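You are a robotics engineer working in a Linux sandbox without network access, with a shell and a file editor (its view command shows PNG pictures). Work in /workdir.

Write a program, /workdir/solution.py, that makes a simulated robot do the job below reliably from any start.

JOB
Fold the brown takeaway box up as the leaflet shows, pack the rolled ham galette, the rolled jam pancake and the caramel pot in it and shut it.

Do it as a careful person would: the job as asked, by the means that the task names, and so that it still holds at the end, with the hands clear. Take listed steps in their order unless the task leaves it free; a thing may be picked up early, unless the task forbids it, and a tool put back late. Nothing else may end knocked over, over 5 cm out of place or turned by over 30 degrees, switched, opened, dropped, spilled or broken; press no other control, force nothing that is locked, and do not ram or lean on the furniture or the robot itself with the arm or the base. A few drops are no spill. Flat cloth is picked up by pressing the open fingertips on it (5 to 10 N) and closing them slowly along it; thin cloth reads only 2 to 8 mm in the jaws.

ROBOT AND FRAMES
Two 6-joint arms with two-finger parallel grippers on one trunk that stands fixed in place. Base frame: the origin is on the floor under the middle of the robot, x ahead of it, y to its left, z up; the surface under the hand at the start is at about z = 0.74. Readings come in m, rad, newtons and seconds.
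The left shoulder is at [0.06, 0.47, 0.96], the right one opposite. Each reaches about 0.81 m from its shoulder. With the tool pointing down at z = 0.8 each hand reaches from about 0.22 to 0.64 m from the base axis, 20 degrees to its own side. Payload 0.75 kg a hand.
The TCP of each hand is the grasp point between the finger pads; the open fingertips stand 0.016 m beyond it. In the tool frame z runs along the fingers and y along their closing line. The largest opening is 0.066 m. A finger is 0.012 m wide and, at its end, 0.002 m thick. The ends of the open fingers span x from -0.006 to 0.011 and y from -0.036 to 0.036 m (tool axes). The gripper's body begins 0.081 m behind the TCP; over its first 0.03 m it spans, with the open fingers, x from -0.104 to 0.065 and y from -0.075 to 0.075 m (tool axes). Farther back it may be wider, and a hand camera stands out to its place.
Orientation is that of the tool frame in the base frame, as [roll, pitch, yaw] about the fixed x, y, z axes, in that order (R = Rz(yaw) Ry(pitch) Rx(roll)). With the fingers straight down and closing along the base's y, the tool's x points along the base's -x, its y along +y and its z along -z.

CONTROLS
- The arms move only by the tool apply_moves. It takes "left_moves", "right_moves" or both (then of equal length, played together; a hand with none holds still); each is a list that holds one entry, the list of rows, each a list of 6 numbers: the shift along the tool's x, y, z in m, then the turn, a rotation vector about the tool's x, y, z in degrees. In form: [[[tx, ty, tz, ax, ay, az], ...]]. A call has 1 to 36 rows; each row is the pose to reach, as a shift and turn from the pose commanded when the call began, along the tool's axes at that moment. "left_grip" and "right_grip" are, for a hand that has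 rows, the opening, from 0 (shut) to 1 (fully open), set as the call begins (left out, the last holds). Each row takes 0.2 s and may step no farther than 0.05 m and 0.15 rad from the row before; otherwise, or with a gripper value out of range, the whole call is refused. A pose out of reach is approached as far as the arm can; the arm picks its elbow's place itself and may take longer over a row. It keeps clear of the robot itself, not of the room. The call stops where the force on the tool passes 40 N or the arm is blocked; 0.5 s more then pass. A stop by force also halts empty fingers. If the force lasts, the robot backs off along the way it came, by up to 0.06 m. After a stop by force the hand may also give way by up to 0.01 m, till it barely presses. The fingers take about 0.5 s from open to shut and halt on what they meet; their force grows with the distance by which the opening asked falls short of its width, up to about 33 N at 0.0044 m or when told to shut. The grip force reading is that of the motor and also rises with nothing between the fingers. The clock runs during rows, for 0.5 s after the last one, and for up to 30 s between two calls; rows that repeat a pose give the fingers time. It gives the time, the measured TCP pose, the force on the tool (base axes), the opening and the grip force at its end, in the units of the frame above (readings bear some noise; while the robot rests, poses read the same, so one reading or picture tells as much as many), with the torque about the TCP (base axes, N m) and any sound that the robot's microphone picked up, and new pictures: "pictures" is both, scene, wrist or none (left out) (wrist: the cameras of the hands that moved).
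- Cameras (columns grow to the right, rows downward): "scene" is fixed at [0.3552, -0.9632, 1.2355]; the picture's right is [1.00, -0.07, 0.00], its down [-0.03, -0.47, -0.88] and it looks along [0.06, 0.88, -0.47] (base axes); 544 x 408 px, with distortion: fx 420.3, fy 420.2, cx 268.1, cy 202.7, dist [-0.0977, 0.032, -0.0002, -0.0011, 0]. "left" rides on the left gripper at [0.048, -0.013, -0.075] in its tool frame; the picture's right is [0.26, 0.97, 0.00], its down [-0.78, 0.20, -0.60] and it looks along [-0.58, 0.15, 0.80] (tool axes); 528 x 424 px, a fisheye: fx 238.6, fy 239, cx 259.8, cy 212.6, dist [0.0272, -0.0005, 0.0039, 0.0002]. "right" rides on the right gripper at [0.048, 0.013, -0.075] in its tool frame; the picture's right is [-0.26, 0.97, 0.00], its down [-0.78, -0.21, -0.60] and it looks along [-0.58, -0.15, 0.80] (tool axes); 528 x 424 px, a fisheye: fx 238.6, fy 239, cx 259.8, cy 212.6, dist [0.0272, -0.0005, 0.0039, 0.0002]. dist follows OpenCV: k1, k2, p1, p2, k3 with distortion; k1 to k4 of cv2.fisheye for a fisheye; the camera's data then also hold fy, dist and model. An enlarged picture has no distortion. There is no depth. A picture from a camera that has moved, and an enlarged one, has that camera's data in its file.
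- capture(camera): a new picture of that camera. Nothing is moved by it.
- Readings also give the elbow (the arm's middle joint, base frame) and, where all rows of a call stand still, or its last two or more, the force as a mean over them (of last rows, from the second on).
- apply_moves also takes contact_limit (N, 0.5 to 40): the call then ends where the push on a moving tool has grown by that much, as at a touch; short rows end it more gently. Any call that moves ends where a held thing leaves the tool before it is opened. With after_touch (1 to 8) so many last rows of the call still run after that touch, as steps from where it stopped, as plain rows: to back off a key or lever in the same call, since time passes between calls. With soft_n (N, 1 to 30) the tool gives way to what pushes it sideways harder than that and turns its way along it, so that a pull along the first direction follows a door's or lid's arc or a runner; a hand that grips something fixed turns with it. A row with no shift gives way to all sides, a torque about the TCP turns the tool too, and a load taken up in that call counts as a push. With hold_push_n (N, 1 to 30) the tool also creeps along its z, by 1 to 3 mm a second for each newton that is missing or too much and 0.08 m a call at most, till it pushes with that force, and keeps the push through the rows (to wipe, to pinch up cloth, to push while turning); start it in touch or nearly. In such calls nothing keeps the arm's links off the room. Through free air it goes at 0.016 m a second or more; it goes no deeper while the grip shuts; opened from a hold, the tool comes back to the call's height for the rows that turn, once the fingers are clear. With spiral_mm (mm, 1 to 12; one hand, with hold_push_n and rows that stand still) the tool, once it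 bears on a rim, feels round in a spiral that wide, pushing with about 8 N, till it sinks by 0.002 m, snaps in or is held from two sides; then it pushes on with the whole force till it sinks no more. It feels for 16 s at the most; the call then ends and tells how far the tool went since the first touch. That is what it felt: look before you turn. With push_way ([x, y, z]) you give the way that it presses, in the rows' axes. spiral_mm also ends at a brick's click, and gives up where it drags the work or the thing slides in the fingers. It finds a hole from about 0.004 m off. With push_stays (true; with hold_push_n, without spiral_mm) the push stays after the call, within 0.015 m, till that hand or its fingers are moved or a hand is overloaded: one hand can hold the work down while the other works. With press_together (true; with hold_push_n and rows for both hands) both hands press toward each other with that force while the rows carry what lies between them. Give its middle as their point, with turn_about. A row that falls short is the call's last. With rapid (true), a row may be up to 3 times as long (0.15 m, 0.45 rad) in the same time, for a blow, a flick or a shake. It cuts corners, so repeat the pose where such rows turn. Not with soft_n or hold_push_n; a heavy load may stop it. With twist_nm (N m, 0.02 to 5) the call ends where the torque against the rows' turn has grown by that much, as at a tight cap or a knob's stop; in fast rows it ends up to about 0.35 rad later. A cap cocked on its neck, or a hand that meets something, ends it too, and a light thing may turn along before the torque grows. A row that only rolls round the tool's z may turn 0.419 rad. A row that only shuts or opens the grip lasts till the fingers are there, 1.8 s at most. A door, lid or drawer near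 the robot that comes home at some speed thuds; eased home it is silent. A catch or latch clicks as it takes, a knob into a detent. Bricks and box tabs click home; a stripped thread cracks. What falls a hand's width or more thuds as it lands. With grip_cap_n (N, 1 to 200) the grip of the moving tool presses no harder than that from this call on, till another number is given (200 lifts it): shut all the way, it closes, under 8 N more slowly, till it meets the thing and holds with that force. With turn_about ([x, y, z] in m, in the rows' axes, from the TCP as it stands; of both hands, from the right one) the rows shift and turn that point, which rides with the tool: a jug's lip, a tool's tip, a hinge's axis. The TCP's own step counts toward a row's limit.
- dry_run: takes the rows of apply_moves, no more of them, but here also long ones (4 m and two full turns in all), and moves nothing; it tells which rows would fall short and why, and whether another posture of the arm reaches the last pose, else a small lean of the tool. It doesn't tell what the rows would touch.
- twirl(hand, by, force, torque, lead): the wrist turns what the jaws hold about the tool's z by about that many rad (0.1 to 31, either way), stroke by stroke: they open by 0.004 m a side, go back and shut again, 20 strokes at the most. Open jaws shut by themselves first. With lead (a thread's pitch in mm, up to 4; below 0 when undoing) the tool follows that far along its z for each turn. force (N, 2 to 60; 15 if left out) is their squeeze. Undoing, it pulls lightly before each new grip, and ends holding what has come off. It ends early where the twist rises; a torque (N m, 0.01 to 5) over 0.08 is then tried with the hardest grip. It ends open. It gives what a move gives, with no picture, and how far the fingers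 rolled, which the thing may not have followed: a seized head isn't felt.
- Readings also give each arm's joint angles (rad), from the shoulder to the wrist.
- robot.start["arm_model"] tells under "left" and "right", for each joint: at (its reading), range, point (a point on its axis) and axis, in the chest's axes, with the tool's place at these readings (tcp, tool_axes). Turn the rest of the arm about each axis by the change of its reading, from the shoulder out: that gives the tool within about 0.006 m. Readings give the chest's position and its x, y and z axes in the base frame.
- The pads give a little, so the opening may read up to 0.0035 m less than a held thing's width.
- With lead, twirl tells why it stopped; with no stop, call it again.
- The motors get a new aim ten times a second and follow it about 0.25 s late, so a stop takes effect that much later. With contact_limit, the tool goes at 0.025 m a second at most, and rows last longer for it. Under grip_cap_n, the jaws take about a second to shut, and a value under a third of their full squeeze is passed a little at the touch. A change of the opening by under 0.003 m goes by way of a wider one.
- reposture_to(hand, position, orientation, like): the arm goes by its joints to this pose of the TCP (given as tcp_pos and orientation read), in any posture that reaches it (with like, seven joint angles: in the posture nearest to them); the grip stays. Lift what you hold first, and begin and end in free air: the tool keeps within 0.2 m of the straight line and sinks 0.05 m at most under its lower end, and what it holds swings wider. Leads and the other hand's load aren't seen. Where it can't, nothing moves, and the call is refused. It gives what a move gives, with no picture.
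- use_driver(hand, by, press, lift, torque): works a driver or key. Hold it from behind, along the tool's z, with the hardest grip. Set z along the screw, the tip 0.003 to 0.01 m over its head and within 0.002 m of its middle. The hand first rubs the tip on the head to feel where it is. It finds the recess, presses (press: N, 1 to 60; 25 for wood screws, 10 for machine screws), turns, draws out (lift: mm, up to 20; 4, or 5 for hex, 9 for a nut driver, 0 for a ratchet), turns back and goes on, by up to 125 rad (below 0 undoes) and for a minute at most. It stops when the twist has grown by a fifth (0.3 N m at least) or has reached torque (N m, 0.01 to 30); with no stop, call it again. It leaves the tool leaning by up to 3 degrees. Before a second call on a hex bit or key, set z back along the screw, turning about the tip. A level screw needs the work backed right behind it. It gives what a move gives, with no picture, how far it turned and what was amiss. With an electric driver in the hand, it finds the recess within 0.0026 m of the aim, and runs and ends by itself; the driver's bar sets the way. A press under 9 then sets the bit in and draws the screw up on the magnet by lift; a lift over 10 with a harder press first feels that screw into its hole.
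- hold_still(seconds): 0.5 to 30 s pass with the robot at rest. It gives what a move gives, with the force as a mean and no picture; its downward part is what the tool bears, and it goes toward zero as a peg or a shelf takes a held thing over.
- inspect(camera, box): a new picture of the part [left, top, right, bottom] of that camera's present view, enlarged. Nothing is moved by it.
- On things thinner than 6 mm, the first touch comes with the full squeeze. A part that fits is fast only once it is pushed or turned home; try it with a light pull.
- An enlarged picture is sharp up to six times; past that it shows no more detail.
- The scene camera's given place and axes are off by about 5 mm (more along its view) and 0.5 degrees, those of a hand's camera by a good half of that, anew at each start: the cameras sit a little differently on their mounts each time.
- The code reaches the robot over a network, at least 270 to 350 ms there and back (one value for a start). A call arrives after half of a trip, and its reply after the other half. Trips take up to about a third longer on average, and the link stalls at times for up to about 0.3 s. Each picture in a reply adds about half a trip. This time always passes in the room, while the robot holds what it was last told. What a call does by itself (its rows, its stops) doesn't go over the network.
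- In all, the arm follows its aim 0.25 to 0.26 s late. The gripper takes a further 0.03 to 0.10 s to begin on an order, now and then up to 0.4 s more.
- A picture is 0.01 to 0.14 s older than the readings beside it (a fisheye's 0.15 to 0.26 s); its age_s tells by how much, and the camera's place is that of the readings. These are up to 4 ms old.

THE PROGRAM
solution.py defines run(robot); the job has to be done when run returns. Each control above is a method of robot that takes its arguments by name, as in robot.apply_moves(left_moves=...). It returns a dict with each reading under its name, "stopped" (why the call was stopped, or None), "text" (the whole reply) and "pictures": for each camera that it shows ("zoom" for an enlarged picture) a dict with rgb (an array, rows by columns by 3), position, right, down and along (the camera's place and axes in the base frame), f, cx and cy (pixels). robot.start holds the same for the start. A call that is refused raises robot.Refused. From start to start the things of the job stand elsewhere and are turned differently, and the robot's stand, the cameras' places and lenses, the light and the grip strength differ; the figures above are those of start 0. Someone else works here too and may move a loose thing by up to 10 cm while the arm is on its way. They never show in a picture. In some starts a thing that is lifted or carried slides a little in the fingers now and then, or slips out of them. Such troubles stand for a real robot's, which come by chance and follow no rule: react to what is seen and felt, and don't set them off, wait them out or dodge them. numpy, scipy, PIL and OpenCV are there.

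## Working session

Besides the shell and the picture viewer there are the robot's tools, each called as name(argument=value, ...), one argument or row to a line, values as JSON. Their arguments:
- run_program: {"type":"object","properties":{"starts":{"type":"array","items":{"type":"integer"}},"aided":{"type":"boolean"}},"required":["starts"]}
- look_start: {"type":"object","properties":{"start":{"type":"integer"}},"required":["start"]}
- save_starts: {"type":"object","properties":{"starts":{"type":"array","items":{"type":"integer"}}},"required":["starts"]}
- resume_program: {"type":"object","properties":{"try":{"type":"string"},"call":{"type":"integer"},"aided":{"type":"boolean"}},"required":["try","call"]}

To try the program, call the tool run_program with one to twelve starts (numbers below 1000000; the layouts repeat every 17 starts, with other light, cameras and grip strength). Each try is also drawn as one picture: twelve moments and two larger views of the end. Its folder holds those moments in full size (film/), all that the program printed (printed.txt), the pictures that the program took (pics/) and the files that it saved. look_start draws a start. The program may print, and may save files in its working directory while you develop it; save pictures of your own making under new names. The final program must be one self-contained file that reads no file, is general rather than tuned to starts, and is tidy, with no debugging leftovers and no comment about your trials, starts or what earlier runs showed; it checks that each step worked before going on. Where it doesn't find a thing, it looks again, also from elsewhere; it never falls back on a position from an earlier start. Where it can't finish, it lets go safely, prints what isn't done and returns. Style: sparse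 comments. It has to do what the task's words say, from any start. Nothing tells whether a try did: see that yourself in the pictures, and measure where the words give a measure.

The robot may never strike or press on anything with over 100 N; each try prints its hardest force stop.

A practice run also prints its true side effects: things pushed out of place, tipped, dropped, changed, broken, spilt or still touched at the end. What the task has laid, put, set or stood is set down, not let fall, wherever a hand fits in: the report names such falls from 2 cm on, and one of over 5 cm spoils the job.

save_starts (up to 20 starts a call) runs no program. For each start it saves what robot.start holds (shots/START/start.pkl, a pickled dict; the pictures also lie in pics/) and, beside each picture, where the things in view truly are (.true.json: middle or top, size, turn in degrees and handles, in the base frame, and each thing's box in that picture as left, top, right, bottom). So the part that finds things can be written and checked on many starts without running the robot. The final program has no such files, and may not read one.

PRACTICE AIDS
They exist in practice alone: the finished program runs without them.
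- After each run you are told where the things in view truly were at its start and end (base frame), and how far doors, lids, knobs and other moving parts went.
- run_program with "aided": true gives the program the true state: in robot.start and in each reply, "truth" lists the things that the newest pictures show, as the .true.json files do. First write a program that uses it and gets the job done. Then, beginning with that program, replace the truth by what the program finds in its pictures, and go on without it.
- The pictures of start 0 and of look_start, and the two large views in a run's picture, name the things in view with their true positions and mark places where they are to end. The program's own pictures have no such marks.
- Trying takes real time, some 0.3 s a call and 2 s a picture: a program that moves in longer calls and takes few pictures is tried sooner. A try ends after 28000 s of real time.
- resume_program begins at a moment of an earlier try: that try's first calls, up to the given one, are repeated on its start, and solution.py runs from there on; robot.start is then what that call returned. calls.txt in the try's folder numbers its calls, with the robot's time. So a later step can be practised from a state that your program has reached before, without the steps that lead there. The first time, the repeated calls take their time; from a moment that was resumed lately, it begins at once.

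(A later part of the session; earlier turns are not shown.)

```bash
cd /workdir && cat sight.py
```

```text
U, V = np.eye(3)[:2]
TABLE = 0.74
rad = np.radians


def blank():
    """Parent, hinge distance, direction and outline of each panel of the flat box (mm; v points to its front)."""
    def whole(*half):
        return list(half) + [(-u, v) for u, v in half[::-1]]

    panels = {
        "floor": (None, 0, V, whole((94, -84), (94, 84))),
        "front": ("floor", 84, V, whole((95.5, 84), (95.5, 137.3))),
        "rim": ("front", 137.3, V, whole((91, 137.3), (91, 144))),
        "inner": ("rim", 144, V, whole((91, 144), (88, 195), (70, 195), (68.5, 198), (35.5, 198), (34, 195))),
        "back": ("floor", 84, -V, whole((94, -84), (94, -136.9))),
        "lid": ("back", 136.9, -V, whole((90, -136.9), (90, -294))),
        "tuck": ("lid", 294, -V, whole((84, -294), (73, -338))),
    }
    ear = [(97, 80.7), (144.5, 80.7), (144.5, 121), (135, 140), (97, 140)]
    wing = [(89.4, -140), (97, -143), (108, -150), (118, -161), (127, -175), (134, -190), (134, -269), (89.4, -287)]
    for s in (1, -1):
        panels["side", s] = "floor", 94, s * U, np.multiply([(94, -80.7), (147, -80.7), (147, 80.7), (94, 80.7)], (s, 1))
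        panels["wing", s] = "lid", 89.4, s * U, np.multiply(wing, (s, 1))
        for e in (1, -1):
            panels["ear", s, e] = ("side", s), 80.7, e * V, np.multiply(ear, (s, e))
    return panels


def border(corners, step=5.0):
    """Points along an outline, on the card's lower and upper face, and which of them lie clear of its corners."""
    corners = np.array(corners, float)
    points, clear = [], []
    for a, b in zip(corners, np.roll(corners, -1, 0)):
        n = max(round(np.linalg.norm(b - a) / step), 1)
        points += list(np.linspace(a, b, n, endpoint=False))
        clear += [i > 0 for i in range(n)]
    return np.array([[(u, v, 0), (u, v, 3)] for u, v in points]) / 1000, np.array(clear)


PANELS = blank()
BORDERS = {name: border(panel[3]) for name, panel in PANELS.items()}
# The shape of the box is a vector: position (3), rotation vector (3), then the angle of each hinge in degrees.
SLOT = {name: 5 + i for i, name in enumerate(PANELS)}
OWNER = np.concatenate([[SLOT[name]] * len(b[0]) for name, b in BORDERS.items()])
STRAIGHT = np.concatenate([b[1] for b in BORDERS.values()])
FLAT = [0, 1, 5]
PLATFORM = border([(178, -620), (178, 620), (-100, 620), (-100, -620)], 25)[0][:, 0]


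def panel_frames(shape):
    frames = {"floor": (rot(shape[3:6]), shape[:3])}
    for name, (parent, hinge, way, _) in list(PANELS.items())[1:]:
        R, p = frames[parent]
        turn = rot(np.array([way[1], -way[0], 0]) * rad(shape[SLOT[name]]))
        pivot = (hinge * way + 1.5 * UP) / 1000
        frames[name] = R @ turn, p + R @ (pivot - turn @ pivot)
    return frames


def box_points(shape):
    return np.concatenate([BORDERS[name][0] @ R.T + p for name, (R, p) in panel_frames(shape).items()])


def sample(image, uv):
    flat = np.resize(uv.astype(np.float32), (uv.size // 2048 + 1, 1024, 2))
    values = cv2.remap(image, flat, None, cv2.INTER_LINEAR)
    return values.reshape(-1, *image.shape[2:])[:uv.size // 2].reshape(uv.shape[:-1] + image.shape[2:])


class View:
    """A picture of a hand camera, with the part of it that the robot itself leaves free."""

    def __init__(self, reply, hand, arms):
        self.lens = picture = reply["pictures"][hand]
        self.arm, self.q = arms[hand], arms[hand].q
        p, R = read_pose(reply, hand)
        self.mount = R.T @ (picture["position"] - p), R.T @ frame(picture["along"], np.array(picture["down"]))
        self.p, self.R = self.place()
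        self.rgb = cv2.GaussianBlur(picture["rgb"].astype(np.float32), (0, 0), 0.8)
        rows, columns = np.indices(self.rgb.shape[:2])
        free = (np.hypot(columns - picture["cx"], rows - picture["cy"]) < 1.05 * picture["f"]).astype(np.uint8)
        for h, arm in arms.items():
            for ball in arm.balls(arm.q, reply[h + "_gripper_width"])[:2 * len(FINGER) if h == hand else None]:
                self.cover(free, ball[:3], ball[3] + (0.004 if h == hand else 0.008))
        for height in np.linspace(0.768, 0.832, 9):
            cv2.fillPoly(free, [self.pixels(PLATFORM + height * UP).astype(np.int32)], 0)
        self.free = free.astype(np.float32)
        if self.arm.grey is None:
            self.arm.grey = self.table_colour()
        self.rgb *= self.arm.grey.mean() / self.arm.grey
        red, green, blue = np.moveaxis(self.rgb, -1, 0)
        # Card is told by its warm colour, which fades to white where the picture is burnt out.
        glare = np.clip((green / max(np.percentile(green[free > 0], 99.5), 215) - 0.86) / 0.1, 0, 1)
        warmth = np.maximum(red - blue, np.minimum((red - blue) * (1 + glare), 70))
        self.tints = np.dstack([warmth, np.maximum(warmth, 70 * glare)])
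        self.card = np.clip((warmth - 20 - 0.12 * blue) / 12, glare - 1, 1) * self.free

    def place(self, cal=None):
        cal = self.arm.cal if cal is None else cal
        p, R = self.arm.pose(self.q, cal)
        return p + R @ (self.mount[0] + cal[9:12]), R @ self.mount[1] @ rot(cal[6:9])

    def pixels(self, points):
        P, lens = (points - self.p) @ self.R, self.lens
        r = np.hypot(P[..., 0], P[..., 1]) + 1e-12
        angle = np.arctan2(r, P[..., 2])
        gain = angle * np.polyval([*lens["dist"][::-1], 1], np.minimum(angle, 1.2) ** 2) / r
        return P[..., :2] * gain[..., None] * [lens["f"], lens["fy"]] + [lens["cx"], lens["cy"]]

    def table_colour(self):
        uv = self.pixels(np.mgrid[0.26:0.54:0.01, -0.4:0.3:0.01, 0:1].reshape(3, -1).T + TABLE * UP)
        seen = sample(self.rgb, uv)[sample(self.free, uv) > 0.9]
        brown = (seen[:, 0] - seen[:, 2]) / (seen.sum(1) + 1)
        return np.median(seen[np.abs(brown - np.percentile(brown, 12)) < 0.015], 0)

    def cover(self, mask, centre, radius):
        ring = np.exp(1j * np.linspace(0, 2 * np.pi, 12, endpoint=False))
        across = frame(centre - self.p, self.R[:, 1] + 0.1)[:, :2]
        rim = self.pixels(centre + radius * np.column_stack([ring.real, ring.imag]) @ across.T)
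        if (centre - self.p) @ self.R[:, 2] > -radius:
            cv2.fillPoly(mask, [rim.astype(np.int32)], 0)

    def hide(self, points):
        outline = cv2.convexHull(self.pixels(points).astype(np.int32))
        for layer in (self.free, self.card):
            cv2.fillPoly(layer, [outline], 0)
            cv2.polylines(layer, [outline], True, 0, 5)

    def silhouette(self, uv):
        mask = np.zeros(self.free.shape, np.uint8)
        for panel in np.split((uv * 16).astype(np.int32), np.flatnonzero(np.diff(OWNER)) + 1):
            for face in (0, 1):
                cv2.fillPoly(mask, [np.ascontiguousarray(panel[:, face])], 1, shift=4)
        return mask

    def overlap(self, points):
        mask = self.silhouette(self.pixels(points))
        return cv2.mean(self.card, mask)[0] * cv2.countNonZero(mask)

    def edges(self, points, reach):
        """For the points on the box's silhouette: their index, outward normal, and the card's edge found along it."""
        uv = self.pixels(points)
        mask = cv2.morphologyEx(self.silhouette(uv), cv2.MORPH_CLOSE, np.ones((7, 7), np.uint8)).astype(np.float32)
        i = np.tile(np.flatnonzero(STRAIGHT), 2)
        normal = (uv[i] - uv[i - 1]).mean(1)[:, ::-1] * np.repeat([[1, -1], [-1, 1]], len(i) // 2, 0)
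        length = np.linalg.norm(normal, axis=1)
        normal /= length[:, None] + 1e-9
        face = (((uv[i, 1] - uv[i, 0]) * normal).sum(1) > 0).astype(int)
        line = lambda steps: uv[i, face][:, None] + np.reshape(steps, (-1, np.shape(steps)[-1], 1)) * normal[:, None]
        keep = (sample(mask, line([2, 4, 6])).max(1) < 0.3) & (sample(self.free, line([-3, 3])).min(1) > 0.9)
        keep &= length > 1
        i, face, normal = i[keep], face[keep], normal[keep]
        steps = np.arange(-reach - 1.5, reach + 1.6, 0.5)
        tints = lambda shift: sample(self.tints, line(steps + shift))
        drop = (tints(-1) - tints(1)).max(2)
        likely = (tints(-3) > np.maximum(2 * tints(3.5), 18)).any(2)
        likely &= (drop > 4) & (drop >= np.roll(drop, 1, 1)) & (drop >= np.roll(drop, -1, 1))
        k = (drop * likely / (1 + (steps / reach) ** 2))[:, 1:-1].argmax(1) + 1
        a, b, c = (drop[np.arange(len(k)), k + j] for j in (-1, 0, 1))
        found = likely[np.arange(len(k)), k]
        offset = steps[k] + 0.25 * np.clip((a - c) / (a - 2 * b + c - 1e-6), -1, 1)
        return (i, face), normal, line(offset[:, None])[:, 0], found


class Fit:
    """Bends a guess of the box's shape, known to within `sigma`, to the edges in the views; each camera may be off by `play`."""

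    def __init__(self, views, shape, sigma, play=(0, 0, 0)):
        guess, sigma = np.append(shape, np.zeros(3 * len(views))), np.append(sigma, np.tile(play, len(views)))
        points = lambda x: box_points(x) + x[len(shape):].reshape(-1, 1, 1, 3)
        x, loose = guess, np.flatnonzero(sigma)
        nudges = np.diag(sigma)[loose]
        for reach in (20, 14, 9, 6, 4, 3):
            matches = [view.edges(P, reach) for view, P in zip(views, points(x))]
            found = np.concatenate([m[3] for m in matches])

            def misses(x):
                return np.concatenate([((view.pixels(P[index]) - edge) * normal).sum(1)
                                       for view, P, (index, normal, edge, _) in zip(views, points(x), matches)])

            miss = misses(x)
            J = np.column_stack([(misses(x + 1e-3 * n) - miss) * 1e3 for n in nudges])
            for _ in range(4):
                weight = found / (1 + (3 * miss / reach) ** 2) ** 2 / reach
                H = J.T @ (J * weight[:, None]) + np.eye(len(loose))
                pull = J.T @ (weight * miss) + (x - guess)[loose] / sigma[loose]
                x = x - np.linalg.solve(H, pull) @ nudges
                miss = misses(x)
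        self.shape = x[:len(shape)]
        self.covariance = nudges.T @ np.linalg.inv(H) @ nudges
        self.hit = found & (np.abs(miss) < 1.5)
        self.share = self.hit.sum() / max(len(self.hit), 40)
        self.merit = sum(map(View.overlap, views, points(x))) * (1 + self.share)


def coverage(views, shape):
    points = box_points(shape)
    return sum(view.overlap(points) for view in views)


def card_points(shape):
    """Points spread over the panels."""
    grid = np.mgrid[-140:141:14.0, -332:200:14].reshape(2, -1).T
    return np.array([R[:, :2] @ g / 1000 + p for name, (R, p) in panel_frames(shape).items() for g in grid
                     if cv2.pointPolygonTest(np.float32(PANELS[name][3]), g, False) > 0])


def search(views, guess, dx, dy, turn):
    """The place within these bounds of the guess where the box covers most card and least lies round it."""
    inside = card_points(np.append(np.zeros(6), guess[6:]))
    grid = np.mgrid[-0.2:0.2:0.016, -0.4:0.26:0.016, 0:1].reshape(3, -1).T
    gap = np.linalg.norm(grid[:, None, :2] - inside[:, :2], axis=2).min(1)
    points = np.vstack([inside, grid[(gap > 0.018) & (gap < 0.042)]])
    signs = np.where(np.arange(len(points)) < len(inside), 1, -1)
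    shifts = np.mgrid[-dx:dx + 1e-6:0.015, -dy:dy + 1e-6:0.015, 0:1].reshape(3, -1).T + guess[:3]
    best = []
    for yaw in guess[5] + rad(np.arange(-turn, turn + 1, 6)):
        placed = shifts[:, None] + points @ rz(yaw).T
        score = sum(sample(view.card, view.pixels(placed)) @ signs for view in views)
        best.append((score.max(), *shifts[score.argmax()], 0, 0, yaw))
    return np.append(max(best)[1:], guess[6:])


def calibrate(arms, views, fits):
    """Solves both arms' calibration from the poses of the flat blank; gives its shape and each view's misfit."""
    spread = np.tile(np.repeat([0.1, 0.1, 0.006, 0.003, 0.03, 0.02], 3), 2)
    weights = []
    for view, fit in zip(views, fits):
        wobble = np.diag(np.repeat([0.0005, 0.003], 3))
        wobble[:3, 3:] = 0.003 * np.cross(np.eye(3), fit.shape[:3] - view.p).T
        weights.append(np.linalg.cholesky(np.linalg.inv(0.4 * fit.covariance[:6, :6] + wobble @ wobble.T)).T)

    def misfits(x):
        rows = []
        for view, fit, W in zip(views, fits, weights):
            p, R = view.place(x[3:].reshape(2, -1)[HANDS.index(view.arm.hand)])
            M = view.R @ R.T
            rows.append(W @ (np.append(view.p + M @ ([*x[:2], TABLE] - p), log(M @ rz(x[2]))) - fit.shape[:6]))
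        return np.array(rows)

    x = np.concatenate([np.median([fit.shape[FLAT] for fit in fits], 0), *(arms[h].cal for h in HANDS)])
    x = least_squares(lambda x: np.append(misfits(x), x[3:] / spread), x, loss="soft_l1", ftol=1e-4, x_scale="jac").x
    for h, cal in zip(HANDS, x[3:].reshape(2, -1)):
        arms[h].cal = cal
    return np.append([*x[:2], TABLE, 0, 0, x[2]], np.zeros(len(PANELS) - 1)), np.linalg.norm(misfits(x), axis=1)


# half length, half width and height (m)
FOODS = {"galette": (0.064, 0.0215, 0.024), "pancake": (0.064, 0.0215, 0.024), "pot": (0.025, 0.025, 0.018)}
CELL = 0.002


def food_points(name, place):
    half, wide, height = FOODS[name]
    grid = np.mgrid[-half:half:complex(0, half // 0.004), -wide:wide:7j, height:1].reshape(3, -1).T
    if name == "pot":
        grid = grid[np.hypot(grid[:, 0], grid[:, 1]) < 1.1 * wide]
    return grid @ rz(place[2]).T + [*place[:2], TABLE]


class Mosaic:
    """The table as seen from above, blended from several views."""

    def __init__(self, views, shape, low, high, lift=0.0):
        self.ground = TABLE + lift
        self.xy = np.moveaxis(np.mgrid[low[0]:high[0]:CELL, low[1]:high[1]:CELL], 0, -1)
        self.views = [(view, view.silhouette(view.pixels(box_points(shape)))) for view in views]

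    def blend(self, height):
        """Red, green and blue at this height, how much of it is the box, and whether it was seen."""
        points = np.dstack([self.xy, np.full(self.xy.shape[:2], self.ground + height)])
        total = 0
        for view, box in self.views:
            layers = sample(np.dstack([view.rgb, box]), view.pixels(points))
            steep = (view.p[2] - self.ground) / np.linalg.norm(points - view.p, axis=2)
            weight = sample(view.free, view.pixels(points)) ** 4 * steep ** 6 * (steep > 0.4) * (1.01 - layers[..., 3])
            total = total + np.dstack([layers, np.ones_like(weight)]) * weight[..., None]
        return *np.moveaxis(total[..., :4] / (total[..., 4:] + 1e-12), -1, 0), total[..., 4] > 1e-6

    def bare(self, food):
        """Where there is nothing on the table but the box and the food."""
        red, green, blue, box, seen = self.blend(0)
        grey = np.abs(red - blue) + np.abs(red + blue - 2 * green) < 25
        return seen & (grey | (box > 0.1) | (KDTree(food).query(self.xy)[0] < 0.025))

    def best(self, score):
        return self.xy[score >= score.max() - 0.01].mean(0), score.max()

    def roll(self, name, likely):
        """A roll is told by its paper band, red for the galette and purple for the pancake."""
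        red, green, blue, box, seen = self.blend(0.013)
        warmth = (red - blue) * (1 if name == "galette" else -1)
        band = np.clip(np.minimum((red + blue - 2 * green - 40) / 20, warmth / 10), -1, 1) * seen
        band = cv2.morphologyEx(band, cv2.MORPH_CLOSE, np.ones((7, 7)))
        ground = cv2.medianBlur(np.where(seen, green, green.sum() / (seen.sum() + 1)).clip(0, 255).astype(np.uint8), 61)
        dough = np.clip((np.maximum(red - blue, green - ground) - 25) / 15, -1, 1) * seen * (1 - box) + 0.6 * box
        offsets = np.moveaxis(np.mgrid[-35:36, -35:36], 0, -1) * CELL
        found = []
        for yaw in rad(np.arange(0, 180, 3)):
            along, across = np.moveaxis(np.abs(offsets @ rz(yaw)[:2, :2]), -1, 0)
            middle, whole = (np.clip(np.minimum(half - along, 0.021 - across) / 0.006 + 0.5, 0, 1) for half in (0.028, 0.064))
            paper = cv2.filter2D(band, -1, middle)
            score = (paper + cv2.filter2D(dough, -1, whole - middle)) / whole.sum()
            xy, top = self.best(np.where(paper > 0.5 * middle.sum(), score, -1))
            found.append((top - 0.1 * np.abs(np.sin(yaw - likely)).sum(), *xy, yaw))
        return np.array(max(found)[1:]) if max(found)[0] > 0.4 else None

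    def pot(self):
        """The pot is a white ring round an orange lid."""
        red, _, blue, _, seen = self.blend(0.019)

        def ring(image, radius):
            shifts = radius / CELL * np.exp(1j * rad(np.arange(0, 360, 20)))
            return np.array([cv2.warpAffine(image, np.array([[1, 0, s.real], [0, 1, s.imag]]), image.shape[::-1]) for s in shifts])

        white = np.clip((ring(blue, 0.0235) - ring(blue, 0.032)) / 60, -1, 1) * ring(seen * 1.0, 0.033)
        orange = np.clip((ring(red - blue, 0.016) - ring(red - blue, 0.025)) / 60, -1, 1) * ring(seen * 1.0, 0.026)
        xy, top = self.best((np.percentile(white, 30, 0) + np.percentile(orange, 30, 0) + white.mean(0) + orange.mean(0)) / 4)
        return np.append(xy, 0.0) if top > 0.55 else None

    def find(self, name, *yaw):
        return self.pot() if name == "pot" else self.roll(name, np.array(yaw))
```

```bash
cd /workdir && cat watch.py
```

```text
def tool(jaws, lean_u=0.0, lean_v=0.0):
    """Fingers down and closing along the bearing `jaws`; the wrist leans toward +u and +v (degrees)."""
    upright = frame(-UP, rz(rad(jaws))[:, 0])
    a, b = ry(rad(lean_u)), rx(-rad(lean_v))
    return (a @ b if abs(upright[0, 1]) > 0.7 else b @ a) @ upright


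def finger(R, toward, width=OPENING):
    """The fingertip that lies on the given side, in the tool frame."""
    return TIP + [0, np.sign(R[:, 1] @ toward) * width / 2, 0]


def along_chain(start, way, lengths, angles):
    """End point and outward normal of panels that hinge one on the other."""
    p, total = np.array(start, float), 0.0
    for length, angle in zip(lengths, angles):
        total += rad(angle)
        p = p + length * (way * np.cos(total) + UP * np.sin(total))
    return p, way * np.sin(total) - UP * np.cos(total)


# Jaw bearing, leans (degrees), shift and height (mm) of the left and the right hand for each calibration picture.
POSTURES = [
    ((90, 10, 0, -30, 0, 210), (90, 10, 0, -30, 0, 210)),
    ((150, 0, 0, -10, 20, 190), (90, 0, 35, -50, -80, 110)),
    ((110, -15, 30, -50, -20, 110), (60, -15, 0, -40, -30, 130)),
    ((90, 10, 62, -50, -30, 120), (90, 10, -55, -50, 20, 120)),
    ((45, 15, 20, -30, 0, 140), (135, -15, -20, -30, 0, 140)),
    ((0, 0, 38, 20, -40, 90), (180, 0, -28, 0, 20, 90)),
    ((0, -25, 5, 20, 20, 130), (180, 30, 0, -40, -20, 100)),
    ((0, 10, -15, -30, 110, 170), (180, -30, 0, 30, -20, 100)),
    ((-50, 0, 10, 0, 40, 150), (225, 0, -10, 10, -20, 140)),
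    ((-90, -20, 20, 50, 20, 160), (270, 0, -45, 30, 0, 110)),
]


class Watcher(Hands):
    """Keeps track of the box."""

    def __init__(self, robot):
        super().__init__(robot)
        self.shape = np.zeros(5 + len(PANELS))
        self.locked = []
        self.food = {}

    @property
    def box(self):
        return self.shape[FLAT]

    @box.setter
    def box(self, place):
        self.shape[FLAT] = place

    def at(self, uvz, R, point=TIP, push=(0, 0, 0)):
        """The tool pose that puts a point of the tool at a place of the box frame (mm)."""
        B = rz(self.box[2])
        return np.array([*self.box[:2], TABLE]) + B @ uvz / 1000 - B @ R @ point, B @ R, B @ np.array(push, float)

    def local(self, points):
        return 1000 * (points - self.shape[:3]) @ rz(self.box[2])

    def near(self, place, tolerance):
        return np.linalg.norm((self.box - place) * [1, 1, 0.15]) < tolerance

    def rise(self, hand, height, **args):
        arm = self.arms[hand]
        p, R = arm.pose(arm.aim)
        self.move({hand: (p + UP * max(TABLE + height / 1000 - arm.tip(arm.aim)[2], 0), R)}, **args)

    def look(self, hand):
        picture = self.call("capture", camera=hand)["pictures"]
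        return View(dict(self.reply, pictures=picture), hand, self.arms)

    def calibration_views(self):
        views, places = [], {"left": (0.36, 0.12), "right": (0.36, -0.22)}
        for postures in POSTURES:
            goals = {}
            for h, posture in zip(HANDS, postures):
                R = tool(*posture[:3])
                goals[h] = np.add([*places[h], TABLE], np.divide(posture[3:], 1000)) - R @ TIP, R
            reply = self.swing(goals, grip=dict.fromkeys(HANDS, OPENING), wait=1, pictures="wrist")
            views += [View(reply, h, self.arms) for h in HANDS]
            if len(views) == 2:
                self.shape[:6] = 0.39, -0.15, TABLE, 0, 0, 0
                self.shape = search(views, self.shape, 0.18, 0.21, 72)
                x, y = np.clip(self.box[:2], [0.34, -0.13], [0.39, -0.05])
                places = {"left": (x, y + 0.17), "right": (x, y - 0.16)}
        return views

    def survey(self):
        """Finds the flat blank and calibrates both arms on it."""
        sigma = np.append(np.repeat([0.03, 0.1], 3), np.zeros(len(PANELS) - 1))
        for _ in range(3):
            views = self.calibration_views()
            for again in (False, True):
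                guesses = [self.shape if again else search([view], self.shape, 0.06, 0.06, 12) for view in views]
                pairs = [(view, Fit([view], guess, sigma)) for view, guess in zip(views, guesses)]
                pairs = [(view, fit) for view, fit in pairs if fit.share > 0.75 and fit.hit.sum() > 45]
                if len(pairs) < 8:
                    break
                self.shape, misfit = calibrate(self.arms, *zip(*pairs))
                print("D", self.box, misfit.round(1), [f.hit.sum() for _, f in pairs])
                for view in views:
                    view.p, view.R = view.place()
                agree = [view.arm.hand for (view, _), m in zip(pairs, misfit) if m < 4]
                if again and min(map(agree.count, HANDS)) >= 6:
                    return views
        raise Failed("the flat box was not found")

    def rough_fit(self, views, guess, unsure, loose):
        """Slides and bends the shape, one number at a time, to where it covers most card."""
        def score(s):
            return coverage(views, s) - 6 * np.abs(s - guess)[6:].sum()

        bends = [(SLOT[name], np.arange(0, 121, 8) - guess[SLOT[name]]) for name in unsure]
        slides = [(0, np.arange(-3, 4) * 0.005), (1, np.arange(-3, 4) * 0.005), (5, np.arange(-3, 4) * 0.035)]
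        sways = [(6 + i, np.arange(-3, 4) * 4) for i in np.flatnonzero(loose)]
        shape = guess
        for i, steps in bends + slides + sways + slides:
            shape = max((shape + step * np.eye(len(shape))[i] for step in [0, *steps]), key=score)
        return shape

    def locate(self, *outcomes):
        """Measures the box anew; each outcome gives likely angles of the panels that were just worked on."""
        views, fits = [self.look(h) for h in HANDS], []
        for view, (name, place) in product(views, self.food.items()):
            view.hide(np.vstack([food_points(name, place) - z * UP for z in (0, FOODS[name][2])]))
        u, _, z = self.local(self.arms["right"].tip())
        square = self.locked + [("side", np.sign(u))] * bool(self.holds("right") and z < 30)
        options = [(bent, ()) for bent in outcomes or [{}]] + [(bent, bent) for bent in outcomes if bent and sum(map(bool, outcomes)) == 1]
        for reach in (0, 0.12):
            for bent, unsure in options:
                guess, known = self.shape.copy(), {**bent, **dict.fromkeys(square, 90)}
                guess[[SLOT[name] for name in known]] = list(known.values())
                loose = [guess[SLOT["back" if name == "lid" else name]] > 5 and name not in square for name in list(PANELS)[1:]]
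                sigma = np.append([0.01, 0.01, 0.0007, 0.003, 0.003, 0.05], np.where(loose, 8, 0.7))
                if reach:
                    guess = search(views, guess, reach, reach, 30)
                fits.append(Fit(views, self.rough_fit(views, guess, unsure, loose), sigma, (0.002, 0.002, 0.001)))
            fit = max(fits, key=lambda fit: fit.merit)
            if fit.share > 0.75 or any(map(self.holds, HANDS)):
                break
        if fit.share < 0.5:
            raise Stopped("the box is not seen")
        self.shape = fit.shape
        self.shape[2:5] = TABLE, 0, 0
        return fit

    def angle(self, *name):
        return self.shape[SLOT[name if len(name) > 1 else name[0]]]

    def lid_angle(self):
        return self.angle("back") + 0.72 * self.angle("lid")

    def hover(self, hand, pose, width):
        """Goes to a pose above the box, and follows the box if it was moved meanwhile."""
        for _ in range(3):
            before = self.box
            self.swing({hand: pose()}, grip={hand: width}, grip_cap_n=200, wait=1)
            self.locate()
            if self.near(before, 0.006):
                return

    def holds(self, hand):
        return self.arms[hand].width == 0 and self.width(hand) > 0.0008

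    def stand_by(self, *hands, height=0):
        """Takes the hands up and back to where their cameras overlook the box."""
        x, y = np.clip(self.box[:2], [0.33, -0.16], [0.42, 0])
        raised = np.interp(self.lid_angle(), [5, 10, 40, 80], [0, 100, 100, 170])
        places = {"left": ((0, 170, 130 + height), tool(0, 0, 12)),
                  "right": ((0, -170 - 0.3 * raised, 130 + max(raised, height)), tool(180, 0, -10))}
        for h in hands:
            self.rise(h, 75)
        goals = {h: (np.divide(p, 1000) + [x, y, TABLE] - R @ TIP, R) for h, (p, R) in places.items() if h in hands}
        self.swing(goals, grip=dict.fromkeys(hands, OPENING), grip_cap_n=200, wait=1)

    def review(self, *outcomes):
        for height in (0, 90, 40):
            try:
                self.stand_by(*(h for h in HANDS if not self.holds(h)), height=height)
                return self.locate(*outcomes)
            except Stopped:
                self.withdraw()
        raise Failed("the box is not seen")

    def let_go(self, hand, width):
        self.move({hand: self.arms[hand].pose()})
        self.move({hand: self.arms[hand].pose()}, grip={hand: width}, grip_cap_n=200, wait=2)
        self.rise(hand, 75)

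    def withdraw(self):
        """Frees both hands, the upper one first, wherever they were stopped."""
        for h, arm in sorted(self.arms.items(), key=lambda item: -item[1].tip()[2]):
            p, R = arm.pose()
            for back in (0, 0.04, 0.09):
                with suppress(Stopped):
                    self.move({h: (p - back * R[:, 2], R)}, grip={h: min(self.width(h) + 0.01, OPENING)}, grip_cap_n=200, wait=1)
```

```bash
cd /workdir && cat steps.py
```

```text
TRAY = ["front", "rim", "inner", ("side", 1), ("side", -1), ("ear", 1, 1), ("ear", -1, 1)]


class Folder(Watcher):
    def press_floor(self):
        pose = lambda z, force=0: self.at((0, 40, z), tool(20, -15, 40), push=-force * UP)
        self.hover("left", lambda: pose(75), 0)
        self.move({"left": [pose(20), pose(10), pose(5), pose(3, 12)]})

    def sweep_blank(self, way):
        """Wipes the blank along with the fingertips; it follows them only part of the way."""
        pose = lambda z, force=0: self.at((-40, -110, z), tool(180), push=-force * UP)
        self.hover("right", lambda: pose(70), OPENING)
        p, R, push = pose(3, 7)
        self.move({"right": [pose(20), pose(8), (p, R, push), (p + way, R, push)]}, step=0.005)

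    def close_on_ear(self, s, pose):
        for _ in range(3):
            with suppress(Stopped):
                self.move({"right": pose}, grip={"right": 0.042}, wait=2)
                break
        self.box += rz(self.box[2]) @ U * (self.local(self.arms["right"].tip())[0] - s * 121.5) / 1000
        self.mark("pinch", "right")
        if self.width("right") < 0.0438:
            raise Stopped("the ear was missed")

    def pinch_far_ear(self):
        """The outer finger shoves the back ear's edge, which puts the inner one over the slit beside the ear."""
        h, width = "right", 0.0482
        outer = finger(tool(180), U, width)
        pose = lambda u, z, lean, force=0: self.at((144.5 + u, -104, z), tool(180, lean), outer, -force * UP)
        self.hover(h, lambda: pose(0, 70, 2), width)
        self.move({h: [pose(5, z, 5) for z in (25, 15, 10, 7)]}, free=True)
        path = [pose(5, 0.5, 5, 1), pose(-6, 0.5, 6.5, 1), pose(-7, -0.5, 1, 3), pose(-7, -1.5, 0, 4)]
        self.move({h: path}, step=0.002, turn=0.02)
        self.close_on_ear(1, path[-1])

    def pinch_near_ear(self):
        """The inner finger slides over the blank, which the left hand holds, till it drops into the slit."""
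        h, width = "right", 0.056
        inner = finger(tool(180), U, width)
        pose = lambda u, z, lean, force=0: self.at((-u, -104, z), tool(180, lean), inner, -force * UP)
        self.hover(h, lambda: pose(91, 70, 0), width)
        self.move({h: [pose(91, z, 2) for z in (25, 15, 10, 7)]}, free=True)
        self.move({h: [pose(90, 5, 2), pose(90, 2.5, 2, 5)]}, step=0.002)
        for aim in (102, 105, 108, 111):
            self.move({h: pose(aim, 1.5, 2, 5)}, step=0.001)
            reached = -self.local(self.arms[h].tip())[0] - 500 * self.width(h)
            if reached > 97:
                break
        self.move({h: pose(reached + 1, -0.5, 0, 4)}, step=0.002, turn=0.02)
        self.close_on_ear(-1, pose(reached - 4, -1, 0, 4))

    def drag(self, hand, goal, lift=0.004):
        p, R = self.arms[hand].pose()
        here = np.array([*self.box[:2], 0])
        path = []
        for t in np.linspace(0, 1, 6):
            x, y, turn = (np.array(goal) - self.box) * t
            path.append((here + [x, y, lift] + rz(turn) @ (p - here), rz(turn) @ R))
        try:
            self.move({hand: path + [(path[-1][0] - lift * UP, path[-1][1])]}, step=0.012, turn=0.06, carrying=True)
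        finally:
            end, Q = self.arms[hand].pose()
            turn = log(Q @ R.T)[2]
            self.box = *(end + rz(turn) @ (here - p))[:2], self.box[2] + turn

    def start_side(self, s):
        """Turns the pinched ear about its inner edge, in strokes, which leaves the side wall off the table."""
        h = "right"

        def pose(a, width=0.047, force=4):
            inner = finger(tool(180), -s * U, width)
            return self.at((s * 97.2, -104, -1 + 3 * np.sin(rad(a))), tool(180, -s * a), inner, -force * UP)

        for top in (30, 42):
            if top > 30:
                self.move({h: pose(0, 0.052)}, grip={h: 0.052}, turn=0.14, wait=1)
                self.move({h: pose(0)}, grip={h: 0.041}, wait=1)
            try:
                self.move({h: [pose(a) for a in np.arange(6, top + 1, 6)]}, turn=0.11)
            except Stopped:
                pass
            self.mark("top", h)
        self.move({h: pose(25, 0.058, 0)}, grip={h: 0.058}, turn=0.14)
        self.rise(h, 70)

    def fold_side(self, s):
        h, v = "right", -30

        def pose(a, force=1.0):
            R = tool(180, -s * np.interp(a, [20, 60, 140], [3, 8, 0]), -25)
            edge, _ = along_chain((s * 94, v, 1.5), s * U, [53], [a])
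            face, out = along_chain((s * 94, v, 1.5), s * U, [44], [a])
            p = edge - 9 * UP if a < 90 else face
            return self.at(p + 1.5 * out, R, finger(R, s * U), -out * force * (1 + a / 30))

        p, R, _ = pose(20)
        aside = p + rz(self.box[2]) @ U * s * 0.01
        self.swing({h: (aside + 0.05 * UP, R)}, grip={h: OPENING})
        self.move({h: [(aside, R)] + [pose(a) for a in np.linspace(20, 136, 13)]}, step=0.01, wait=1)
        self.mark("over", h, finger(tool(180), s * U))
        self.move({h: [pose(a, 0) for a in np.linspace(125, 60, 6)]})
        self.rise(h, 75)

    def take_side(self, s, v=0, look=True):
        h = "right"
        pose = lambda u, z, force=0: self.at((s * u, v, z), tool(180, 0, -28), push=-force * UP)
        if look:
            self.hover(h, lambda: pose(104, 75), 0.05)
        else:
            self.swing({h: pose(104, 75)}, grip={h: 0.05})
        self.move({h: pose(94, 12)}, step=0.012, free=True)
        self.move({h: pose(94, 11)}, grip={h: 0}, wait=4)
        if not self.holds(h):
            raise Stopped("the side wall was missed")

    def lean_side(self, s, angle):
        """Sets the held side wall at this angle and presses the box down by it."""
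        _, v, z = self.local(self.arms["right"].tip())
        self.move({"right": self.at((s * 94, v, z - 4.5), tool(180, s * (90 - angle), -28), push=-10 * UP)}, wait=2)

    def fold_ear(self, hand, s, e, R, end):
        peg = finger(R, s * U)
        hinge = np.array([s * 94, e * 80.7, 40])

        def place(a, r=42):
            way = e * V * np.cos(rad(a)) - s * U * np.sin(rad(a))
            out = s * U * np.cos(rad(a)) + e * V * np.sin(rad(a))
            return hinge + r * way + out * np.interp(a, [-15, 0, 60, 120, 180], [20, 12, 9, 5, 1.5])

        self.swing({hand: self.at(place(-15) + 35 * UP, R, peg)}, grip={hand: OPENING})
        self.move({hand: [self.at(place(a), R, peg) for a in np.linspace(-15, end, 12)]}, step=0.01)
        self.mark("round", hand, peg)
        self.move({hand: [self.at(place(a), R, peg) for a in np.linspace(end - 15, 60, 5)]})
        self.rise(hand, 75)

    def raise_front(self):
        """The right hand lifts the box, the left one's lower finger gets under the front wall and stands it up."""
        h, u = "left", -72
        holder = self.arms["right"]
        p, Q = holder.pose(holder.aim)

        def pose(v, z, lean, push=(0, 0, 0)):
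            R = tool(90, 0, lean)
            return self.at((u, v, z), R, finger(R, V), push)

        def arc(a):
            point, out = along_chain((u, 84, 1.5), V, [45], [a])
            return pose(*(point + 1.5 * out)[1:], np.interp(a, [25, 70], [63, 45]), -4 * out)

        self.swing({h: pose(212, 70, 63)}, grip={h: OPENING})
        self.move({h: pose(212, 14, 63), "right": (p + 0.05 * UP, Q)}, carrying=True)
        self.move({h: pose(132, 6, 63)}, step=0.012)
        self.mark("in", h, finger(tool(90), V))
        self.move({"right": [(p + 0.003 * UP, Q), (p, Q, -12 * UP)]}, step=0.01)
        self.mark("under", h, finger(tool(90), V))
        self.move({h: [arc(a) for a in np.linspace(12, 30, 4)]}, step=0.01)
        self.mark("30", h, finger(tool(90), V))
        self.move({h: [arc(a) for a in np.linspace(40, 90, 6)]}, step=0.01)
        self.mark("up", h, finger(tool(90), V))
        self.move({h: [pose(105, 42, 45), pose(125, 30, 45), pose(180, 80, 45), pose(215, 80, 45)]})

    def roll_front(self):
        """Rolls the inner wall over the ears; an ear stays under it only while the right hand holds its side upright."""
        h = "left"

        def pose(v, z, lean, width, push=(0, 0, 0)):
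            R = tool(90, 0, lean)
            return self.at((14, v, z), R, finger(R, -V, width), push)

        def over(a, lean, width):
            point, out = along_chain((0, 84, 54.8), V, [45], [a])
            return pose(*(point + 1.5 * out)[1:], lean, width, -5 * out)

        if self.angle("rim") + self.angle("inner") < 60:
            self.swing({h: pose(205, 75, 46, 0)}, grip={h: 0})
            self.move({h: [pose(v, z, 46, 0) for v, z in ((198, 36), (165, 42), (140, 58))]}, step=0.012)
            curl = [over(a, 46, 0.058) for a in range(65, 141, 15)]
            self.move({h: [pose(118, 79, 46, 0.058), *curl, over(160, 34, 0.058)]}, grip={h: 0.058}, step=0.008)
        else:
            self.swing({h: pose(160, 100, 46, OPENING)}, grip={h: OPENING})
            self.move({h: [pose(*p, OPENING) for p in ((120, 72, 46), (70, 80, 46), (46, 78, 38))]}, step=0.008)
        self.move({h: pose(36, 59, 23, 0.054, (0, -1, -6))}, grip={h: 0.054}, step=0.004)
        self.mark("curl", h, finger(tool(90), -V, 0.054))
        self.let_go("right", 0.04)
        self.mark("alone", h, finger(tool(90), -V, 0.054))
        self.take_side(1, -20, look=False)
        self.lean_side(1, 94)
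        self.mark("changed", h, finger(tool(90), -V, 0.054))
        self.lean_side(1, 88)
        for z, lean, width, down in ((41, 10, 47, 6), (28, 3, 39, 5), (20, 0, 31, 4), (14, -2, 22, 4)):
            goal = pose(85.5 - width * np.cos(rad(lean)), z, lean, width / 1000, (0, -1, -down))
            self.move({h: goal}, grip={h: width / 1000}, step=0.005)
            self.mark("roll", h, finger(tool(90), -V, width / 1000))
        for _ in range(3):
            self.move({h: pose(75.5, 12, -2, 0.01, -4 * UP)}, grip={h: 0}, wait=3)
            self.mark("shut", h)
            if self.width(h) < 0.011:
                break
            width = self.width(h) + 0.004
            self.move({h: pose(87 - 1000 * width, 9, -2, width, (0, 3, -7))}, grip={h: width}, wait=1)
        if not 0.006 < self.width(h) < 0.011:
            raise Stopped("the inner wall does not lie against the front wall")

    def seat_front(self):
        """The right hand presses the tabs home, at first while the left one still holds the walls together."""
        h, R = "right", tool(180, -20, -10)
        pose = lambda v, z, force=0: self.at((-82, v, z), R, push=-force * UP)
        hold = (*self.arms["left"].pose(), -6 * UP)
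        self.move({"left": hold}, grip_cap_n=10)
        self.let_go(h, 0.03)
        self.move({h: [self.at((60, -75, 80), tool(180, 0, -28)), pose(-70, 80), pose(30, 75)]}, grip={h: 0}, wait=1)
        for _ in range(3):
            self.locate(dict.fromkeys(TRAY, 90))
            self.move({h: pose(80, 68)}, step=0.008, free=True)
            with suppress(Stopped):
                self.move({h: [pose(80, 62), pose(80, 57, 22)]}, step=0.004, wait=1)
            self.mark("seat", h)
            if self.arms[h].tip()[2] > TABLE + 0.051:
                break
            self.move({h: [pose(70, 68), pose(30, 75)]}, wait=1)
        self.move({"left": hold[:2]}, grip={"left": 0.03}, grip_cap_n=200, wait=2)
        self.mark("seated", h)
        top = lambda z, force=0: self.at((45, 78.5, z), tool(90), push=-force * UP)
        self.move({"left": [top(40), top(72)]})
        self.move({"left": top(68)}, grip={"left": 0}, free=True, wait=2)
        self.move({"left": [top(60), top(56, 14)]}, step=0.004, wait=1)
        self.mark("both", "left")
        self.move({h: [pose(80, 68), pose(-20, 80)], "left": top(68)})

    def take_front(self, u=0):
        h, R = "left", tool(90)
        self.hover(h, lambda: self.at((u, 80.7, 80), R), 0.03)
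        self.move({h: self.at((u, 80.7, 14), R)}, step=0.012, free=True)
        self.move({h: self.at((u, 80.7, 13), R)}, grip={h: 0}, wait=4)
        if not 0.006 < self.width(h) < 0.012:
            raise Stopped("the front wall was missed")

    def raise_back(self):
        h, R = "right", tool(90, 0, -45)
        lower = finger(R, -V)
        holder = self.arms["left"]
        p, Q = holder.pose(holder.aim)

        def pose(a):
            point, out = along_chain((0, -84, 1.5), -V, [np.interp(a, [10, 50], [232, 205])], [a])
            return self.at(point + 1.5 * out, R, lower, -out)

        self.swing({h: self.at((0, -360, 60), R, lower)}, grip={h: OPENING})
        self.move({h: self.at((0, -360, 18), R, lower), "left": (p + 0.075 * UP, Q)}, carrying=True)
        self.mark("lifted", h, lower)
        self.move({h: [self.at((0, -315, 18), R, lower), pose(20), pose(25)], "left": [(p + 0.075 * UP, Q), (p + 0.003 * UP, Q), (p, Q, -5 * UP)]}, step=0.012)
        self.mark("under", h, lower)
        self.move({h: [pose(a) for a in np.linspace(35, 98, 7)]})
        self.mark("up", h, lower)
        self.move({h: [pose(a) for a in np.linspace(85, 30, 6)]})
        self.mark("back", h, lower)
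        self.move({h: (pose(30)[0] - 0.07 * pose(30)[1][:, 2], pose(30)[1])})
        self.rise(h, 200)

    def take_flap(self, pose):
        self.move({"right": pose}, free=True)
        self.move({"right": pose}, grip={"right": 0}, wait=4)
        self.mark("fork", "right")
        if not self.holds("right"):
            raise Stopped("the flap was missed")

    def fold_wing(self, s):
        """The fingers twist the wing up like a fork; then the open jaws tip it over and squeeze it onto the lid."""
        h = "right"
        flat = tool(180 + 90 * s, 0, -45)
        d, n = unit(UP - V), unit(UP + V)
        splay = rot(n * s * rad(14))
        sag = 0.5 * np.clip(self.angle("lid"), 0, 30)

        def lid(angle, x, y=0, far=0):
            point, out = along_chain((s * (89.4 + x), -84, 1.5), -V, [173 + far], [angle])
            return point - y * out

        def fork(a, angle=45, far=0, r=26):
            turn = rot(d * s * rad(a))
            return self.at(lid(angle, 0, 0, far) + turn @ (s * r * U), turn @ splay @ flat)

        def jaws(roll, width, angle, x, far=-4):
            pitch = max(angle - 45 - (76 - roll) / 4, 0)
            R = rx(-rad(pitch)) @ rot(n * s * rad(0.28 * roll - 11)) @ rot(d * s * rad(roll - 90)) @ tool(90, 0, -45)
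            return self.at(lid(angle, x, -1.5 - 5 * np.cos(rad(roll)), far - sag), R, finger(R, -n, width))

        rest = self.lid_angle() + 2
        if self.angle("wing", s) < 35:
            self.swing({h: fork(0, rest + 2, 100, 35)}, grip={h: OPENING})
            self.take_flap(fork(0, rest))
            self.move({h: fork(0)})
            self.move({h: [fork(a) for a in np.linspace(0, 120, 9)]}, grip={h: 0.0035}, turn=0.14)
            self.mark("twisted", h)
            out = [fork(a) for a in (105, 90, 75)] + [fork(75, 42, 50, 45), fork(90, 42, 110, 45)]
            self.move({h: out}, grip={h: 0.012}, turn=0.14)
        else:
            self.swing({h: fork(90, 42, 110, 45)})
        path = [(30, -18, 120), (12, -18, 90), (15, -18, 50), (35, -18, 45), (62, -18, 20), (78, -18), (92, -18)]
        self.move({h: [jaws(26, OPENING, *place) for place in path]}, grip={h: OPENING})
        self.mark("under", h)
        self.move({h: [jaws(28, OPENING, 92, -35), jaws(36, OPENING, 92, -52)]}, step=0.008)
        self.mark("swept", h)
        roll = [jaws(a, width / 1000, 92, x) for a, width, x in ((40, 60, -50), (50, 52, -47), (70, 38, -44), (90, 18, -42))]
        self.move({h: roll}, grip={h: 0}, grip_cap_n=14, turn=0.05, wait=2)
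        self.mark("squeezed", h)
        path = [(88, -30), (88, -30), (70, -10), (50, -10), (35, -10), (30, -10, 100)]
        self.move({h: [jaws(90, OPENING, *place) for place in path]}, grip={h: OPENING}, grip_cap_n=200)
        self.mark("done", h)
        self.rise(h, 200)

    def fold_tuck(self):
        h = "right"

        def pose(lid, a, r=16):
            return self.at(along_chain((0, -84, 1.5), -V, [210, r], [lid, a])[0], tool(90, 0, lid + a - 90))

        rest = self.lid_angle() - 2
        self.swing({h: pose(rest, 0, 75)}, grip={h: OPENING})
        self.take_flap(pose(rest, 0))
        self.move({h: [pose(40 - a / 8, a) for a in np.linspace(0, 110, 8)]}, turn=0.14)
        self.mark("twisted", h)
        self.move({h: [pose(30, 90), pose(30, 65), pose(30, 65, 90)]}, grip={h: 0.03}, turn=0.14)
        self.mark("done", h)

    def shut(self):
        """The open right hand rolls the lid over; the left one stops the box from sliding, then tucks the flap in."""
        def corner(lean, v=-85.5, z=40):
            R = tool(90, 0, lean)
            return self.at((0, v, z), R, finger(R, -V), 4 * R[:, 2])

        def stop(v, z, lean, width, push=(0, 0, 0)):
            R = tool(90, 0, lean)
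            return self.at((0, v, z), R, finger(R, V, width), push)

        def flap(v, z, force=0, width=0.035):
            R = tool(90, 0, 60)
            return self.at((0, v, z), R, finger(R, UP, width), -force * V)

        under = [(-300, 50), (-245, 68), (-195, 130), (-140, 130)]
        self.swing({"right": self.at((0, -330, 170), tool(90, 0, -55))}, grip={"right": 0})
        self.move({"right": [self.at((0, v, z), tool(90, 0, -55)) for v, z in under]})
        self.mark("under", "right")
        self.move({"right": [corner(-60, -165, 85), corner(-66, -140, 28), corner(-66, -110, 30), corner(-66)]}, grip={"right": OPENING}, step=0.012)
        self.mark("corner", "right")
        self.move({"left": [stop(86, 14, 0, 0.02), stop(86, 43, 0, 0.02), stop(86, 43, 25, 0.02)]}, grip={"left": 0.02})
        self.move({"left": [stop(86, 43, 55, 0.02)]})
        self.mark("stop", "left")
        self.move({"right": [corner(lean) for lean in np.linspace(-60, -36, 5)]})
        self.mark("half", "right")
        self.move({"left": stop(125, 55, 60, 0.02)})
        self.move({"left": [flap(v, z, 0, OPENING) for v, z in ((125, 120), (125, 160), (87, 160), (87, 135))]}, grip={"left": OPENING})
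        self.move({"left": flap(87, 108, 0, OPENING)}, step=0.006)
        self.mark("over", "left", finger(tool(90), -V))
        self.move({"left": [flap(84, 100, 2), flap(80, 95, 3), flap(76, 86, 5), flap(75, 78, 6)]}, grip={"left": 0.035})
        self.mark("folded", "left", finger(tool(90), -V, 0.035))
        self.move({"left": flap(56, 78, 8)}, step=0.005)
        self.mark("pushed", "left", finger(tool(90), -V, 0.035))
        self.move({"left": flap(56, 61, 8), "right": corner(-25)}, step=0.005)
        self.mark("in", "left", finger(tool(90), -V, 0.035))
        self.move({"left": [flap(62, 62, 6), flap(100, 66)], "right": [corner(-21), corner(-16)]}, step=0.006)
        self.mark("down", "right")
        self.move({"left": [stop(90, 85, 45, 0), stop(60, 80, 40, 0), stop(60, 56, 40, 0, -8 * UP)]}, grip={"left": 0}, step=0.01, wait=1)
        self.mark("pressed", "left")
        self.rise("right", 110)
        self.mark("right off", "left")
        self.rise("left", 110)
        self.mark("shut", "left")

    def lid_gap(self):
        """By how many degrees the lid is ajar; only a view from the side shows that."""
        self.rise("left", 100)
        self.swing({"left": self.at((-65, 40, 100), tool(90))}, grip={"left": OPENING}, wait=1)
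        self.locate()
        return 180 - self.angle("back") - self.angle("lid")

    def press_lid(self):
        pose = lambda z, force=0: self.at((0, 60, z), tool(90), push=-force * UP)
        self.swing({"left": pose(100)}, grip={"left": 0}, wait=2)
        self.move({"left": [pose(60), pose(54, 8)]}, step=0.01, wait=1)
        self.rise("left", 100)
```

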